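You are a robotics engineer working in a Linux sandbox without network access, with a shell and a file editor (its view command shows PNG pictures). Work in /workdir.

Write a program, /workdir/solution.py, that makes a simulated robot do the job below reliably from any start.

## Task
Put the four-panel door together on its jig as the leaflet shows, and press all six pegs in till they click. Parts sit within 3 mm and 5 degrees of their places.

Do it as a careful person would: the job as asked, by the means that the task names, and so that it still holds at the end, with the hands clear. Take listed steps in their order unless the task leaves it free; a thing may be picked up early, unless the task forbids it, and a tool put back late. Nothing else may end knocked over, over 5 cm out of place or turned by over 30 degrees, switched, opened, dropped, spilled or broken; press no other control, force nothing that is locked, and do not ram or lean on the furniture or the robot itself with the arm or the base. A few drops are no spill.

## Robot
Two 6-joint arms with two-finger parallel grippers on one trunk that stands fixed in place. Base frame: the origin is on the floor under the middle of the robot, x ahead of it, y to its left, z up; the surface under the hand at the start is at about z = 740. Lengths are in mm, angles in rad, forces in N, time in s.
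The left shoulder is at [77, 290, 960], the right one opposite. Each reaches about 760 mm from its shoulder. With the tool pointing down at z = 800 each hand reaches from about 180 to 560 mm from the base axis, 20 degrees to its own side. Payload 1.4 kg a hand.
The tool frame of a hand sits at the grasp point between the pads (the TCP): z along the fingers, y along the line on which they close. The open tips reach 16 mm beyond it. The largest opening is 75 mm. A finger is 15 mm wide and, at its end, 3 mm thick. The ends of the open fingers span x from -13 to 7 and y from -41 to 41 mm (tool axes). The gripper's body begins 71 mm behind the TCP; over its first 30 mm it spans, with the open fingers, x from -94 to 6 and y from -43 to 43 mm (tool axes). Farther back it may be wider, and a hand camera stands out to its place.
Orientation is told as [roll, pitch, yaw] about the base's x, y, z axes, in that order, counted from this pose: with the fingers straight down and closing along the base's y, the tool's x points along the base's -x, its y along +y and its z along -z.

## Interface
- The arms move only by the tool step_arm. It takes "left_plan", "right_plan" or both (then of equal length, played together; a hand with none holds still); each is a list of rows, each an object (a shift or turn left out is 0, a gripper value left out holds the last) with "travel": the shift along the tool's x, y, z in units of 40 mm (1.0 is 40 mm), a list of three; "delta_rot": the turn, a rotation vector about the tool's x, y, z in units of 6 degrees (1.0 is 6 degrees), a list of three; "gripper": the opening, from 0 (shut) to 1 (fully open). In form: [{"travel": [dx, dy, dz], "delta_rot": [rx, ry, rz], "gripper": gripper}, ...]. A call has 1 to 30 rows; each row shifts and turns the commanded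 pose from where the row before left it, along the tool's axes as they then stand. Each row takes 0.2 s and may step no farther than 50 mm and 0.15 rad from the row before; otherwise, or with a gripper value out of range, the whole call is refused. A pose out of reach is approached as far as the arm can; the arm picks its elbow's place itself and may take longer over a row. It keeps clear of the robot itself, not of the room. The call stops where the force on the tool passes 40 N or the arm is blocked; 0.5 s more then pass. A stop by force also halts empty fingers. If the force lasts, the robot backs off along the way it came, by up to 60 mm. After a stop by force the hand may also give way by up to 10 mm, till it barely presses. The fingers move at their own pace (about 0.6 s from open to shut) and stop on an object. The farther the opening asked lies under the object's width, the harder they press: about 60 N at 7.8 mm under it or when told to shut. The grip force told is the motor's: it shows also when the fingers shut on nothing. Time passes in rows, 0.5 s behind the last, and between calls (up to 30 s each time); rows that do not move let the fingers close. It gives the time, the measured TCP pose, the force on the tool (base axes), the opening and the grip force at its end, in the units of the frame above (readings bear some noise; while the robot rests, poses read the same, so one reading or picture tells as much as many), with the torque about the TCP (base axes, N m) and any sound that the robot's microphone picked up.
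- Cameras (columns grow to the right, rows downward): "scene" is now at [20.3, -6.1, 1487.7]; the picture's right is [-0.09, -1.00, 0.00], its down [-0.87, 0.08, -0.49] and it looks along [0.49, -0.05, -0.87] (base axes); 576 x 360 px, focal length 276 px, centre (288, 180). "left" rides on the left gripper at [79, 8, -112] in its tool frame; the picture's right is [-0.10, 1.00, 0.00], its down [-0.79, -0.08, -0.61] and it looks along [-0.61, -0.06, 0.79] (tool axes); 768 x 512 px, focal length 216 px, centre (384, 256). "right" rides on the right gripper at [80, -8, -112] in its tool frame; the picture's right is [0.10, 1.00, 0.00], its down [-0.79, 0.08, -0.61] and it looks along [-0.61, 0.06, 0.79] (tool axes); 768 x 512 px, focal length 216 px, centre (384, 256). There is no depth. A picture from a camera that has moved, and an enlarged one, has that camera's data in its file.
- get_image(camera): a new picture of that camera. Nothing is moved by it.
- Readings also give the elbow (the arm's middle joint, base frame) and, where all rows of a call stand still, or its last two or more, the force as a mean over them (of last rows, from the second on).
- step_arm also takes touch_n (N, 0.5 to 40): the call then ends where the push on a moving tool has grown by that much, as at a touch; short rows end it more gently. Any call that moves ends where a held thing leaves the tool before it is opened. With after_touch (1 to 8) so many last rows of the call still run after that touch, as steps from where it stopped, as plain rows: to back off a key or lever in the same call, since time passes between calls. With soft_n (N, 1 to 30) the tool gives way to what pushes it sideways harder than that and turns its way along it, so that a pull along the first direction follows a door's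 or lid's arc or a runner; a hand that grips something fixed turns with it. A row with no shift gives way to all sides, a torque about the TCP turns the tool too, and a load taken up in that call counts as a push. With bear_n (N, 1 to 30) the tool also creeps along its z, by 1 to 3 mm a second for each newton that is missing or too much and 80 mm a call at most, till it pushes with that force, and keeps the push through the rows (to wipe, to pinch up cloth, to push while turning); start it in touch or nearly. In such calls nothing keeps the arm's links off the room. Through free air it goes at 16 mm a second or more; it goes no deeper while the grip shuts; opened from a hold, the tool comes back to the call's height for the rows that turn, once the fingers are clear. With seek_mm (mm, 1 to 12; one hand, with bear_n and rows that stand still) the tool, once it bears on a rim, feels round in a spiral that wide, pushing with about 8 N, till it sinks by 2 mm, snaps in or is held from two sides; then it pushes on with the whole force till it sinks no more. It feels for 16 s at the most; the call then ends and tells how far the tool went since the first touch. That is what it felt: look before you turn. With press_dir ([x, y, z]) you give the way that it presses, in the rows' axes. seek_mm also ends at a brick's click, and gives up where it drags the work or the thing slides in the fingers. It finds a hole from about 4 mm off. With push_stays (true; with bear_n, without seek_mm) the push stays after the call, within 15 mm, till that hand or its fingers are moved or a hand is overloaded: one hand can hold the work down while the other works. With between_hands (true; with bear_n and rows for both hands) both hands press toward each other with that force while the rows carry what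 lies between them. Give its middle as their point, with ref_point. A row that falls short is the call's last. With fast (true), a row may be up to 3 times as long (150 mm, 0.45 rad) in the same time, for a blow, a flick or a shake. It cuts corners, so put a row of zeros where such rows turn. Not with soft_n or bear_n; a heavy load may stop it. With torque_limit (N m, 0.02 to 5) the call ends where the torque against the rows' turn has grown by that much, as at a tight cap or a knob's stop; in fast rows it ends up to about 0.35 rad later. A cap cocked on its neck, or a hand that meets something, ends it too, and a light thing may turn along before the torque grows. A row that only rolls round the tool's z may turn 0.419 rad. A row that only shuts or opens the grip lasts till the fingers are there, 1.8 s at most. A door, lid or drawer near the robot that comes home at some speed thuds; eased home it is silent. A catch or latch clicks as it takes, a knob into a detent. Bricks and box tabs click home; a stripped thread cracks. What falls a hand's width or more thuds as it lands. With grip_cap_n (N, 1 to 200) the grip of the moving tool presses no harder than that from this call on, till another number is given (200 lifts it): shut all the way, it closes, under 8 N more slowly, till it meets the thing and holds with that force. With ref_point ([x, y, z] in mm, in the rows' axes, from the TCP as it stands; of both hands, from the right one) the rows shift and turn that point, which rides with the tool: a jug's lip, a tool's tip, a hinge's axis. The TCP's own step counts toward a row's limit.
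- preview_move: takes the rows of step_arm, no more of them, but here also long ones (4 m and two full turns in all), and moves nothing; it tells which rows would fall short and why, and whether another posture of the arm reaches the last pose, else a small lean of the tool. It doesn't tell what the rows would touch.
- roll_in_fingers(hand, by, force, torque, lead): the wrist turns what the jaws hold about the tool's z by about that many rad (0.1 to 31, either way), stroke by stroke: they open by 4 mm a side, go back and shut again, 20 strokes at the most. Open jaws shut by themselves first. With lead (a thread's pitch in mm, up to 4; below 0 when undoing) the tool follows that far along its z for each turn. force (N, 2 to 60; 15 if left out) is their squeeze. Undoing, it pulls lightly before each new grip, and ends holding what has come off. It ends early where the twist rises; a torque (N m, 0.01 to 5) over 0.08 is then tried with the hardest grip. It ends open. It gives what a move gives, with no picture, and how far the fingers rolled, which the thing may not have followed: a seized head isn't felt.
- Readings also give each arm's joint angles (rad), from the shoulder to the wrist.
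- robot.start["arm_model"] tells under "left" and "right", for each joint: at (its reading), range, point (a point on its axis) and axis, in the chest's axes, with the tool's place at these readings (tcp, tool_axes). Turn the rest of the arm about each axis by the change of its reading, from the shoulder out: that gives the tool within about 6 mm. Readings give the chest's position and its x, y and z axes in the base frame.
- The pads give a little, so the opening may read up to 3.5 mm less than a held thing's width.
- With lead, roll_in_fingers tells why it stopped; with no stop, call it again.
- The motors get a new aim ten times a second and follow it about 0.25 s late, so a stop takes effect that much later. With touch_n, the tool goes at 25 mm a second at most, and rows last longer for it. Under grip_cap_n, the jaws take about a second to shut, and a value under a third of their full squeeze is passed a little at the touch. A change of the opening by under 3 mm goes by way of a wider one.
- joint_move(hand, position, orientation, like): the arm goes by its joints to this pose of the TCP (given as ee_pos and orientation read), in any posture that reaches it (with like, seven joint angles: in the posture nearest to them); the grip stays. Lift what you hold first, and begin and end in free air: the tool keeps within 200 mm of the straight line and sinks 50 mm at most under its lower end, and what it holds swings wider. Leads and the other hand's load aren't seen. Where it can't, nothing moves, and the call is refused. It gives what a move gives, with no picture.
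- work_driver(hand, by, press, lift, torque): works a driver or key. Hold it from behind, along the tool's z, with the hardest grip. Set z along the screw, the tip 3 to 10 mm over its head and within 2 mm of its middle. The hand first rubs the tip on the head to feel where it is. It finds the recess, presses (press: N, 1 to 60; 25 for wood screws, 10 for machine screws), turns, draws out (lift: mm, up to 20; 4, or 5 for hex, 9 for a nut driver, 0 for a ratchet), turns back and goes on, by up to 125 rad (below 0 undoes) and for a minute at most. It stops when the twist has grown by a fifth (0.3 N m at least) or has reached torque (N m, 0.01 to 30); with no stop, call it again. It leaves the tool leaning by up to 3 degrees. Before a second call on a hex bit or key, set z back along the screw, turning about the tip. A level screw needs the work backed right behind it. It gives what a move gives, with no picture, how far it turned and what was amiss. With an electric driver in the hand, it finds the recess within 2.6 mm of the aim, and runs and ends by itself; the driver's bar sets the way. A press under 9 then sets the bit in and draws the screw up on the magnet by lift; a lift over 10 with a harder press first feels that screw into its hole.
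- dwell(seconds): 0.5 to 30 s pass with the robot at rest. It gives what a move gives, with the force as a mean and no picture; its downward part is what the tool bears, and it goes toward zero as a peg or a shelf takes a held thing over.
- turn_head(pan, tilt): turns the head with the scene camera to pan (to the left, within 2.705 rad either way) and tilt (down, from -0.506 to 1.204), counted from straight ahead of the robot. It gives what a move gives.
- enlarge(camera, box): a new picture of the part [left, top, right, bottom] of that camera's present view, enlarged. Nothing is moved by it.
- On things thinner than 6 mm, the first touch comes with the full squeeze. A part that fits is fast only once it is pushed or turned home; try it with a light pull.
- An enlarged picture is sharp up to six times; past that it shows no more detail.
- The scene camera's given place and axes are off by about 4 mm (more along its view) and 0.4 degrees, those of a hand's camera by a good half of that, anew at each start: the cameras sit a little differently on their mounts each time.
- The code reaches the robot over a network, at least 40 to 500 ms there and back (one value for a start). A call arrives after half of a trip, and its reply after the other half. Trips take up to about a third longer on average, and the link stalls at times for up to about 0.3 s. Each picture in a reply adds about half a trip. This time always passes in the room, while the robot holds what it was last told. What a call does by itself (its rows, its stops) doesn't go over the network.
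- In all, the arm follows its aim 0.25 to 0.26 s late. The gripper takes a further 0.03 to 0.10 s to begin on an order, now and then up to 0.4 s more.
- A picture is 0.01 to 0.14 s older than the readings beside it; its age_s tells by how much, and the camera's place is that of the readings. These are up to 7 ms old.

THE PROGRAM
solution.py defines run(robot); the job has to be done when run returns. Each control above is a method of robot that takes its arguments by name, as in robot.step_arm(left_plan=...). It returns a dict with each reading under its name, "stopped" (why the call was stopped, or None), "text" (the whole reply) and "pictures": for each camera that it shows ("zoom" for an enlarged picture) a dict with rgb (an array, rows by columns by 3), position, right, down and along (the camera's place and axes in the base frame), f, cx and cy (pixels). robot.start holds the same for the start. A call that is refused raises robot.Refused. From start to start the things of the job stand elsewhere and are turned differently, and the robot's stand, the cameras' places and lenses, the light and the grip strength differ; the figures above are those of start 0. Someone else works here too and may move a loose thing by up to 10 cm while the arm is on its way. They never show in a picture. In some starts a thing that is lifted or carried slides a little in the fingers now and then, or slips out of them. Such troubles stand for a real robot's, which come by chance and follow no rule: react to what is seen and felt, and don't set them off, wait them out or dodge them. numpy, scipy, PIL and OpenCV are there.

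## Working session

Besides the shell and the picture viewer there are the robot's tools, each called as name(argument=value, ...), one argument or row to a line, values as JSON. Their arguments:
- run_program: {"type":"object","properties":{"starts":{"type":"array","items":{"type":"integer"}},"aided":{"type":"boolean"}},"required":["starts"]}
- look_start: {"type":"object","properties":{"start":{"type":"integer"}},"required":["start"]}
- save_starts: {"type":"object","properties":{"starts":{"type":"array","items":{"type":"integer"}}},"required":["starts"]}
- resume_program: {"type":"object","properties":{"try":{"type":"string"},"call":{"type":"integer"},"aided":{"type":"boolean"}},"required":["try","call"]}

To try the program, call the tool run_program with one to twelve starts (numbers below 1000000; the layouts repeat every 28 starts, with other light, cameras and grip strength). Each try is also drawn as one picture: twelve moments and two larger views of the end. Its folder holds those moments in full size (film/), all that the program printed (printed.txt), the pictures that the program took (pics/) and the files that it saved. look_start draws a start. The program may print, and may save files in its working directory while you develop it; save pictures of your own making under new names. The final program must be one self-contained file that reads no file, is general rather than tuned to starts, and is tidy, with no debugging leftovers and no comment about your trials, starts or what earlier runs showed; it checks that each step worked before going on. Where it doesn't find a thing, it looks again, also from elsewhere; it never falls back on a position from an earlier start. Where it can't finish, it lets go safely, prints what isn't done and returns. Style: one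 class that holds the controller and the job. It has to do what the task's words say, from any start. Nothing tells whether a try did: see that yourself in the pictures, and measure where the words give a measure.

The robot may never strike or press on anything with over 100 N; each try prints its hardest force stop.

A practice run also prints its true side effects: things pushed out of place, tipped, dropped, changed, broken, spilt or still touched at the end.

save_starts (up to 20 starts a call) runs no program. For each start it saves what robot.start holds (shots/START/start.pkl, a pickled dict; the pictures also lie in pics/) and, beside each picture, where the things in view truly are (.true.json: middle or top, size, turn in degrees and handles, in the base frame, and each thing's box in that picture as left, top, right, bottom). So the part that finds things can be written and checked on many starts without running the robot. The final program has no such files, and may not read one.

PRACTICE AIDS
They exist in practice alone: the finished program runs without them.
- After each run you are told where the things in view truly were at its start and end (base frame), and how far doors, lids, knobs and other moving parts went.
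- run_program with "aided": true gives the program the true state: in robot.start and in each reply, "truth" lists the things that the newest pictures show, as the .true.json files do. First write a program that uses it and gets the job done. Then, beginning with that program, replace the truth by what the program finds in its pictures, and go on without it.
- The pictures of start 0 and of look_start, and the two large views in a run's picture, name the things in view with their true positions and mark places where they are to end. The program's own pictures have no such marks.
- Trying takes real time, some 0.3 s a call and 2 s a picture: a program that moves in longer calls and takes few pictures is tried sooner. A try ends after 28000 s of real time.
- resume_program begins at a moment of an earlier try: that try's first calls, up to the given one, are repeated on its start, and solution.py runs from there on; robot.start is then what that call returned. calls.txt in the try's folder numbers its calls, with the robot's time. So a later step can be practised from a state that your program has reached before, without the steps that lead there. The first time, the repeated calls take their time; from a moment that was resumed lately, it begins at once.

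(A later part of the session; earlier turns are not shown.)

View /tmp/a.png

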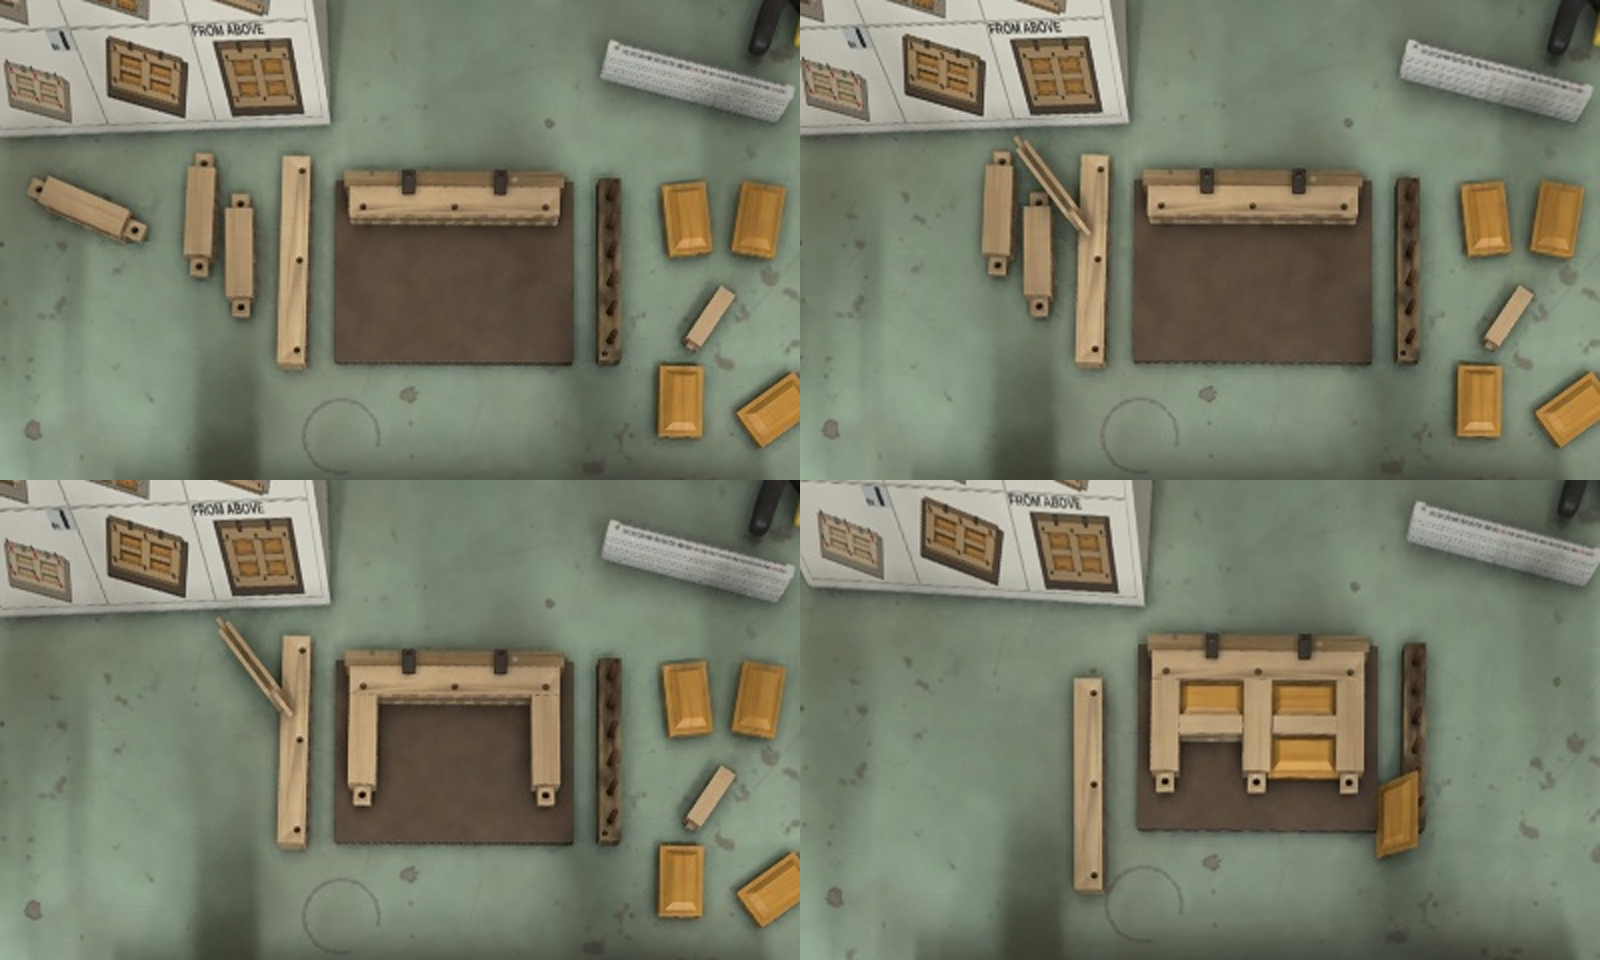

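```bash
cd /workdir; grep 'searched\|clearing\|nudge\|SETBACK\|] found' runs/037_start146/log.txt | cut -c1-150 | sed -n '/^\[409\]/,$p' | head -24; grep -c 'between' runs/037_start1*/log.txt; grep 'between\|entered\|rail again' runs/037_start1{48,50,52,62}/log.txt | cut -c14-75 | awk '{printf "%s %s %s %s | ",$1,$2,$3,$4; if(NR%4==0)print ""}'; sed -n '/^\[13[0-9]\]\|^\[14[0-4]\]/p' runs/037_start146/log.txt | cut -c1-170
```

```text
[409] searched pa(-139.6 -204.0 15.2 | 0.0 0.0 -90.5) pa(-140.9 -177.9 11.3 | -0.0 -39.2 -89.2) 96 (77, 80)
[409] clearing pa(-140.9 -177.9 11.3 | -0.0 -39.2 -89.2)
[409] nudge 49.20505511819632 [-112.9 -205.2] [-155.2 -164. ] 15.200000000000728
[423] found pa(6.4 -455.8 0.0 | 0.0 0.0 127.1) 0.94 92 92
[423] found st(-125.3 209.1 0.0 | 0.0 0.0 90.6) 0.93 380 493
[423] found pa(-119.6 -476.4 0.0 | 0.0 0.0 138.5) 0.91 216 216
[423] found pa(-156.1 -182.6 0.0 | 0.0 0.0 90.0) 0.81 118 289
[424] searched pa(-176.8 -143.1 5.5 | 6.7 8.8 -88.7) None 20 None
[424] SETBACK the jig can't be cleared
[432] found pa(6.0 -454.7 0.0 | 0.0 0.0 127.1) 0.94 86 86
[432] found st(-125.2 209.7 0.0 | 0.0 0.0 90.6) 0.93 385 500
[432] found pa(-119.9 -475.3 0.0 | 0.0 0.0 138.5) 0.91 192 192
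[432] found pa(-156.5 -182.0 0.0 | 0.0 0.0 90.0) 0.81 107 273
[433] searched pa(-176.8 -143.1 5.5 | 6.7 8.8 -88.7) None 20 None
[441] found pa(6.2 -455.0 0.0 | 0.0 0.0 127.0) 0.94 86 86
[441] found st(-125.0 209.4 0.0 | 0.0 0.0 90.6) 0.93 399 510
[441] found pa(-119.7 -475.7 0.0 | 0.0 0.0 138.5) 0.91 194 194
[441] found pa(-156.1 -182.3 0.0 | 0.0 0.0 90.0) 0.81 109 282
[442] searched pa(-176.8 -143.1 5.5 | 6.7 8.8 -88.7) None 20 None
[450] found pa(6.5 -456.3 0.0 | 0.0 0.0 126.9) 0.94 93 93
[450] found st(-125.1 208.5 0.0 | 0.0 0.0 90.6) 0.93 384 498
[450] found pa(-119.5 -476.9 0.0 | 0.0 0.0 138.5) 0.91 216 216
[450] found pa(-155.8 -183.1 0.0 | 0.0 0.0 89.9) 0.81 122 297
[451] searched pa(-176.8 -143.1 5.5 | 6.7 8.8 -88.7) None 20 None
runs/037_start146/log.txt:6
runs/037_start148/log.txt:6
runs/037_start150/log.txt:7
runs/037_start152/log.txt:7
runs/037_start162/log.txt:6
runs/037_start164/log.txt:0
t148/log.txt:[133] between pa(-143.7 -57.2 | t148/log.txt:[135] entered pa(-113.5 -55.5 | t148/log.txt:[196] between pa(-146.5 60.2 | t148/log.txt:[198] entered pa(-120.4 59.0 | 
t148/log.txt:[265] between mu(-118.5 56.9 | t148/log.txt:[267] entered mu(-87.5 55.1 | t148/log.txt:[293] between mu(-123.3 -60.2 | t148/log.txt:[295] entered mu(-93.6 -58.3 | 
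t148/log.txt:[339] between pa(-139.6 -59.4 | t148/log.txt:[341] entered pa(-109.6 -56.6 | t148/log.txt:[367] between pa(-138.5 56.6 | t148/log.txt:[369] entered pa(-107.1 57.2 | 
t150/log.txt:[278] between pa(-147.1 -54.6 | t150/log.txt:[280] entered pa(-114.3 -53.7 | t150/log.txt:[404] between pa(-146.4 65.1 | t150/log.txt:[406] entered pa(-116.9 62.7 | 
t150/log.txt:[433] between mu(-123.0 -52.9 | t150/log.txt:[435] entered mu(-92.6 -52.3 | t150/log.txt:[460] between mu(-123.7 65.3 | t150/log.txt:[462] entered mu(-104.4 60.9 | 
t150/log.txt:[468] between mu(-119.8 63.4 | t150/log.txt:[470] entered mu(-86.8 61.3 | t150/log.txt:[496] between pa(-141.9 61.7 | t150/log.txt:[498] entered pa(-110.8 59.8 | 
t150/log.txt:[564] between pa(-143.0 -55.4 | t150/log.txt:[566] entered pa(-111.5 -56.3 | t152/log.txt:[240] between pa(-143.1 -54.6 | t152/log.txt:[242] entered pa(-111.7 -53.8 | 
t152/log.txt:[320] between pa(-150.3 59.2 | t152/log.txt:[322] entered pa(-136.0 60.6 | t152/log.txt:[328] between pa(-142.6 55.9 | t152/log.txt:[330] entered pa(-112.5 56.6 | 
t152/log.txt:[362] between mu(-119.1 -56.6 | t152/log.txt:[364] entered mu(-85.8 -56.4 | t152/log.txt:[391] between mu(-124.7 59.4 | t152/log.txt:[393] entered mu(-92.1 57.1 | 
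t152/log.txt:[419] between pa(-142.6 -57.6 | t152/log.txt:[421] entered pa(-110.1 -57.8 | t152/log.txt:[447] between pa(-141.6 58.7 | t152/log.txt:[449] entered pa(-114.1 57.2 | 
t162/log.txt:[286] between pa(-140.5 -55.3 | t162/log.txt:[288] entered pa(-110.8 -55.6 | t162/log.txt:[355] between pa(-143.5 63.1 | t162/log.txt:[357] entered pa(-112.6 60.5 | 
t162/log.txt:[383] between mu(-115.8 -52.9 | t162/log.txt:[385] entered mu(-85.1 -53.1 | t162/log.txt:[412] between mu(-123.2 63.9 | t162/log.txt:[414] entered mu(-84.1 61.3 | 
t162/log.txt:[441] between pa(-142.3 65.6 | t162/log.txt:[443] entered pa(-110.2 61.0 | t162/log.txt:[482] between pa(-138.4 -55.6 | t162/log.txt:[484] entered pa(-107.0 -54.9 | 
[130] look left ok [0.1 0.3 0.3] [ 0.  -0.1  0. ] ji:214/239 ra:20/53 st:112/113 ra:107/111
[131] look left ok [-0.2 -0.   0.1] [-0.  0.  0.] ji:215/239 ra:7/52 st:110/113 ra*:108/111
[133] look left ok [-3.1  0.5 -0.6] [0.2 0.  0. ] ji:230/258 ra:54/118 st:114/119 ra*:85/99
[133] withdrawn ra(-100.5 134.9 18.8 | -0.0 -10.5 -1.7) None
[135] look left ok [-0.6  0.2  0.1] [0.  0.  0.1] ji:313/390 st:97/109 ra*:110/115
[139] look left ok [ 0.1 -0.1 -0.8] [-0.   0.1 -0. ] ji:266/342 st:92/109 ra:13/15 ra:153/154
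[141] look left ok [ 0.6 -1.3 -0.2] [ 0.  -0.4  0.1] ji:260/273 ra:40/90 ra:141/156 mu:90/94
[143] look left ok [-1.3  1.   0.7] [0.2 0.  0.1] ji:201/228 ra:25/61 ra:0/151 mu:27/29
[143] SETBACK the rail isn't where it was
```

```bash
cd /workdir && wc -l src/*.py
```

```text
   239 src/00_head.py
    36 src/10_init.py
   254 src/20_vision.py
    38 src/30_kin.py
   165 src/40_motion.py
   121 src/50_look.py
   274 src/55_survey.py
    91 src/60_plan.py
   369 src/70_handle.py
   191 src/75_fetch.py
   106 src/80_pegs.py
   133 src/85_job.py
  2017 total
```

```bash
cd /workdir && cat src/00_head.py src/10_init.py
```

```text
"""Assemble the four-panel door on its jig and peg it.

Every part is found by fitting its edges to the pictures. The hand cameras are
located against the jig and the parts in the same way, so all moves are made in
one frame that does not depend on the arms' own readings.
"""
import itertools
from types import SimpleNamespace

import cv2
import numpy as np
from scipy.linalg import block_diag
from scipy.ndimage import gaussian_filter, map_coordinates
from scipy.optimize import linprog
from scipy.spatial.transform import Rotation

HANDS = ("left", "right")
TABLE_Z = 740.0
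BOARD, THICK = 8.0, 17.8
DOOR_TOP = BOARD + THICK
PEG_LENGTH, PEG_RADIUS, PEG_ROUND = 34.0, 4.0, 2.6
RAIL_PITCH = 112.0
HOLE_INSET, HOLE_DEPTH = 9.3, 14.0
RACK_PITCH = 36.0
RAIL_END, TENON_SIDE, TONGUE_SIDE = 76.7, 10.9, 44.2
# The parts in the leaflet's order, with the places of their middles on the jig.
STAGES = [[(kind, x, y) for y in ys] for kind, x, ys in (
    ("rail", -55.7, (0, RAIL_PITCH, -RAIL_PITCH)), ("panel", -22.7, (56, -56)), ("muntin", -55.7, (56, -56)),
    ("panel", -88.7, (56, -56)), ("stile", -127.7, (0,)))]
SLOTS = sum(STAGES, [])
# From where to where along the jig each kind of part is slid while it is held.
SLIDES = {"rail": (-100, -56), "stile": (-160, -147), "panel": (-171, -112), "muntin": (-150, -92)}
# From where on it is caught in the door, so that it can be let go and pushed home.
CAUGHT = {"rail": -67.2, "stile": -141.5, "panel": -125.3, "muntin": -102.6}
HOLES = [("peg", x, y) for x in (HOLE_INSET, -111.4 - HOLE_INSET) for y in (RAIL_PITCH, 0, -RAIL_PITCH)]

# The arms: shoulder offset, upper arm, forearm and its kink, wrist link, TCP from the wrist centre.
SHOULDER, UPPER_ARM, FOREARM, KINK, WRIST_LINK = 20.0, 264.0, 252.2, 0.2402, 74.0
TOOL = np.array([44.0, 0, 166.4])
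# The robot's stand (front, side, top), and balls round the hand (middle and radius) that keep clear of it.
STAND = np.array([135, 417, 893])
BALLS = np.array([(-43, 26, -123, 78), (-43, -26, -123, 78), (66, 0, -165, 42), (-35, 0, -43, 80)])
DOWN = np.diag([-1.0, 1, -1, 1])
# The joints: how far they trail a command backward and forward, their least step, their play.
LAG = np.array([[-4, -18, -6, -8, -8, -7], [4, 10, 6, 8, 8, 7]]) * 1e-3
LEAST_TURN = np.array([1.5, 3, 4, 3.5, 2.5, 2.5]) * 1e-3
BACKLASH = .002
STIFFNESS = np.array([80, 80, 80, 10, 10, 10]) * 1e3
JOINT_OFFSET = np.array([.012, .02, .02, .05, .04, .04])
CRUISE_Z = 840.0
SPARE_OPENING = 15
LEVER = np.array([1, 1, 1, 150, 150, 150])

# The cells in which the table is mapped, at half the height of the parts.
CELL = 2.5
TABLE_MAP = np.stack(np.broadcast_arrays(np.arange(100, 900, CELL)[:, None], np.arange(-820, 820, CELL), TABLE_Z + 9), -1)

# How far a thing's pose is doubted, in its own axes. A rail on the jig swings about its tenon.
RESTING = np.diag([2, 2, 0, 0, 0, .02])
TOUCHED = np.diag([4, 4, 0, 0, 0, .08])
LEANS = np.diag([4, 4, 3, .15, .1, .1])
SWINGS = np.diag([1.5, .5, 0, 0, 0, .025])
SWINGS[1, 5] = -62 * SWINGS[5, 5]
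STANDS = np.diag([1.5, 1.5, 0, 0, 0, 0])
PINCHED = np.diag([.4, .6, 1.5, .01, .02, 0])
HELD = np.diag([2, 1.5, 1, .01, .02, .02])

# Materials: log(R/G), log(B/G) and log(G), in light that shows the gripper neutral.
TABLE, MAT, WOOD, ORANGE, FENCE, RACK, PEG, METAL, HOLE, GRIPPER = range(10)
COLOUR = np.array([[-.09, -.15, 0], [.18, -.19, -.75], [.18, -.30, 0], [.33, -.78, -.15],
                   [.19, -.36, -.25], [.17, -.33, -.65], [.40, -.28, -.95], [.08, -.04, -1.0],
                   [.20, -.35, -.8], [0, 0, -1.05]])
SPREAD = np.array([[.05, .06], [.05, .06], [.06, .10], [.08, .18], [.06, .10], [.08, .13],
                   [.13, .13], [.10, .10], [.20, .25], [.05, .06]])


class Setback(Exception):
    """A step didn't work out and has to be planned anew."""


def pose(xyz=(0, 0, 0), turn=(0, 0, 0)):
    """A 4x4 pose from a position and a rotation vector."""
    T = np.eye(4)
    T[:3, :3] = Rotation.from_rotvec(np.array(turn, float)).as_matrix()
    T[:3, 3] = xyz
    return T


def flat(x, y, z=0.0, yaw=0.0):
    return pose((x, y, z), (0, 0, yaw))


def flats(x, y, z, yaw):
    """Many level poses at once."""
    x, y, z, yaw = np.broadcast_arrays(x, y, z, yaw)
    c, s, o = np.cos(yaw), np.sin(yaw), np.zeros(x.shape)
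    return np.stack([c, -s, o, x, s, c, o, y, o, o, o + 1, z, o, o, o, o + 1], -1).reshape(*x.shape, 4, 4)


def inv(T):
    return np.linalg.inv(T)


def apply(T, points):
    return np.asarray(points, float) @ T[:3, :3].T + T[:3, 3]


def yaw_of(T):
    return np.arctan2(T[1, 0] - T[0, 1], T[0, 0] + T[1, 1])


def wrap(angle):
    return (angle + np.pi) % (2 * np.pi) - np.pi


def unit(v):
    return v / (np.linalg.norm(v, axis=-1, keepdims=True) + 1e-12)


def twist(A, B):
    """Shift and rotation vector that lead from pose A to pose B, in base axes."""
    return np.r_[B[:3, 3] - A[:3, 3], Rotation.from_matrix(B[:3, :3] @ A[:3, :3].T).as_rotvec()]


def moved(T, change):
    """Pose T shifted and turned about its own origin, in base axes."""
    out = pose(T[:3, 3] + change[:3], change[3:] if len(change) > 3 else (0, 0, 0))
    out[:3, :3] = out[:3, :3] @ T[:3, :3]
    return out


def thing(kind, T, doubt=None, rides=False):
    return SimpleNamespace(kind=kind, pose=T, doubt=doubt, rides=rides, found=0, shown=0,
                           groove=None, placed=None, seated=False, fallen=False)


def grasp_pose(x, y, yaw, tilt, clear=3.5):
    """The TCP over (x, y), the fingers leaning by tilt toward yaw, their tips clear of z = 0."""
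    z = clear + 16 * np.cos(tilt) + max(6.5 * np.sin(tilt), -5 * np.sin(tilt))
    return flat(x, y, z, yaw) @ pose(turn=(0, -tilt, 0)) @ DOWN


def peg_grasp(tilt):
    """The TCP that holds an upright peg near its top, the fingers leaning toward its x."""
    T = pose(turn=(0, -tilt, 0)) @ DOWN
    return moved(T, (0, 0, PEG_LENGTH - 4) - apply(T, (.5, 0, 8)))


def grasps(width, force, heading, offsets, ends=()):
    """The ways to grip a part across its width, and what each costs. Held by one of its ends, it serves as a rake."""
    table = [(d, heading + turn, tilt) for d in offsets for turn in (0, np.pi) for tilt in np.arange(-.4, .85, .1)]
    table += [(d, heading + turn, .8) for d in ends for turn in (0, np.pi)]
    return SimpleNamespace(
        width=width, force=force, cost=np.array([abs(d - offsets[0]) / 30 + (tilt - .3) ** 2 * 4 for d, _, tilt in table]),
        handy=[k for k, (d, _, tilt) in enumerate(table) if d in (offsets[0], offsets[-1]) and round(tilt * 10) % 2],
        rakes=np.array([d < -100 for d, _, _ in table]),
        poses=np.array([grasp_pose(d * np.cos(yaw), d * np.sin(yaw), yaw, tilt) for d, yaw, tilt in table]))


def block(material, lower, z0, z1, upper=None):
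    """A solid between two rectangles (x0, x1, y0, y1) at heights z0 and z1."""
    corners = [(r[i], r[j], z) for r, z in ((lower, z0), (upper or lower, z1))
               for i, j in ((0, 2), (1, 2), (1, 3), (0, 3))]
    return material, np.array(corners, float)


def centred(a, b):
    return -a / 2, a / 2, -b / 2, b / 2


def shape(blocks, holes=()):
    """Face planes and edge samples of a thing made of blocks, with round holes on top."""
    faces = ((0, 3, 2, 1), (4, 5, 6, 7), (0, 1, 5, 4), (1, 2, 6, 5), (2, 3, 7, 6), (3, 0, 4, 7))
    planes, edges = [], []
    for _, c in blocks:
        normals = [unit(np.cross(c[f[2]] - c[f[0]], c[f[3]] - c[f[1]])) for f in faces]
        planes.append([np.r_[n, -n @ c[list(f)].mean(0)] for n, f in zip(normals, faces)])
        for (f, n), (g, m) in itertools.combinations(zip(faces, normals), 2):
            ends = sorted(set(f) & set(g))
            if len(ends) == 2:
                a, b = c[ends]
                length = np.linalg.norm(b - a)
                count = int(length / min(1.5 + length / 60, 5))
                edges += [np.r_[a + (b - a) * (k + .5) / count, unit(b - a), n, m] for k in range(count)]
    ring = np.linspace(0, 2 * np.pi, 14, endpoint=False)
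    rims = [(x + r * np.cos(a), y + r * np.sin(a), z, -np.sin(a), np.cos(a), 0)
            for x, y, z, r in holes for a in ring]
    corners = np.vstack([c for _, c in blocks])
    return SimpleNamespace(planes=np.array(planes), materials=np.array([m for m, _ in blocks]),
                           edges=np.array(edges), rims=np.array(rims).reshape(-1, 6),
                           corners=corners, radius=np.linalg.norm(corners, axis=1).max())


def stile_holes(x, z):
    return [(x, k * RAIL_PITCH, z, 4.05) for k in (-1, 0, 1)]


# Parts lie with x pointing the way they are slid in; a one-sided rail has its groove at +y.
# The jig's origin is on the table, under the middle of the fixed stile's grooved face.
SHAPES = {
    "jig": shape([block(MAT, (-174, 54.5, -150, 150), 0, BOARD),
                  block(WOOD, (0, 34.1, -129, 129), BOARD, DOOR_TOP),
                  block(FENCE, (34.1, 52.5, -134.7, 134.7), BOARD, DOOR_TOP + .3),
                  block(METAL, (23.8, 51, 48.5, 63.5), DOOR_TOP + .3, 31.8),
                  block(METAL, (23.8, 51, -63.5, -48.5), DOOR_TOP + .3, 31.8)],
                 stile_holes(HOLE_INSET, DOOR_TOP)),
    "rack": shape([block(RACK, centred(227.6, 27.7), 0, 15.2)]),
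    "stile": shape([block(WOOD, centred(34.1, 258), 0, THICK)], stile_holes(17 - HOLE_INSET, THICK)),
    "rail": shape([block(WOOD, centred(109.2, 33.7), 0, THICK), block(WOOD, centred(153.4, 21.8), 6.6, 11.3)],
                  [(x, 0, 11.3, 4.4) for x in (-65, 65)]),
    "muntin": shape([block(WOOD, centred(21.7, 77), 0, THICK), block(WOOD, centred(9.3, 88.2), 6.6, 11.3)]),
    "panel": shape([block(ORANGE, centred(54.7, 88.5), 6.8, 11.2),
                    block(ORANGE, centred(41, 75), 11.2, THICK, centred(27, 60)),
                    block(ORANGE, centred(27, 60), 0, 6.8, centred(41, 75))]),
    "peg": shape([block(PEG, centred(4.4, 4.4), 1, PEG_LENGTH - 1)]),
    "room for a peg": shape([block(PEG, centred(24, 24), 0, PEG_LENGTH)]),
    "room to work": shape([block(MAT, (-206, 54.5, -150, 150), 0, 60)]),
    "finger": shape([block(GRIPPER, (-32, 8, -1, 9), -10, 18, (-6, 8, -1, 4)),
                     block(GRIPPER, (-70, 13, 2, 27), -62, -10, (-32, 8, -1, 9)),
                     block(GRIPPER, (-70, 13, 2, 27), -100, -62)]),
    "palm": shape([block(GRIPPER, (-94, 8, -48, 48), -220, -60)]),
}

GRASPS = {"rail": grasps(33.7, 35, 0, (-8, 10, -25, 28, -45)),
          "stile": grasps(34.1, 60, np.pi / 2, (0, -30, -56, 30, 56), (-110,)),
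          "panel": grasps(54.7, 20, np.pi / 2, (0, -12, 12, -24, -34)),
          "muntin": grasps(21.7, 20, np.pi / 2, (0, -14, 14, -30))}

# The tries to put a mortise onto a tenon: how far beside it to aim, and how far to feel across it.
TAPS = ((0, 0), (0, 0), (0, 4), (0, 0), (.9, 0), (-.9, 0), (0, 6), (0, 0), (1.7, 0), (-1.7, 0), (0, 8), (0, 0))

PEG_TILTS = np.arange(.1, .9, .05)
FRICTION_ANGLE = .65

# Points of a finger (y from its pad) and of the hand's body, in tool axes.
FINGER = np.array([(6.5, 3.5, 13), (-5, 3.5, 13), (6.5, 0, 13), (-5, 0, 13), (6.5, 5, 0), (-18, 5, 0), (-18, 0, 0),
                   (-11.5, 2, 6.5), (-26, 3, -10), (6.5, 10, -20), (-35, 10, -20)])
BODY = np.array([(x, side * y, z) for side in (-1, 0, 1)
                 for x, y, z in ((98, 28, -97), (113, 28, -117), (60, 28, -85), (-94, 43, -71), (6, 43, -71))])
class DoorAssembly:
    """Controller and job."""

    def __init__(self, robot):
        self.robot = robot
        self.things, self.lost = [], []
        self.clicks = self.surveys = 0
        self.arms = {}
        for name in HANDS:
            model = robot.start["arm_model"][name]
            self.arms[name] = SimpleNamespace(
                name=name, side=1 if name == "right" else -1, limits=np.delete(model["range"], 2, 0),
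                base=np.r_[model["point"][0][:2], 0] + robot.start["chest position"], read=None,
                lag=LAG.copy(), way=np.zeros(6, int), slack=np.zeros(6),
                looks=[], travelled=0.0, held=None, grasp=None, origin=None, heading=0.0,
                parked=False, oriented=False)
        self.note(robot.start)
        self.gains = {name: self.colour_cast(p["rgb"]) for name, p in robot.start["pictures"].items()}
        for arm in self.arms.values():
            arm.command = arm.read.copy()
            arm.mount = inv(arm.read) @ self.camera_pose(robot.start["pictures"][arm.name])

    def note(self, reply):
        """Take over the readings of a reply."""
        for name, arm in self.arms.items():
            read = pose(reply[name + "_ee_pos"])
            read[:3, :3] = Rotation.from_euler("xyz", reply[name + "_orientation"]).as_matrix() @ DOWN[:3, :3]
            q = self.joints(arm, read)[0]
            if arm.read is not None:
                arm.travelled += np.linalg.norm(twist(arm.read, read) * LEVER)
                arm.slack = np.clip(arm.slack + (q - arm.q) / BACKLASH, -1, 1)
            arm.read, arm.q = read, q
            arm.width = reply[name + "_gripper_width"]
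            arm.force = np.array(reply[name + "_wrist_force"])
        self.clicks += any(sound in reply["text"].partition("heard:")[2] for sound in ("snap", "click"))
        return reply
```

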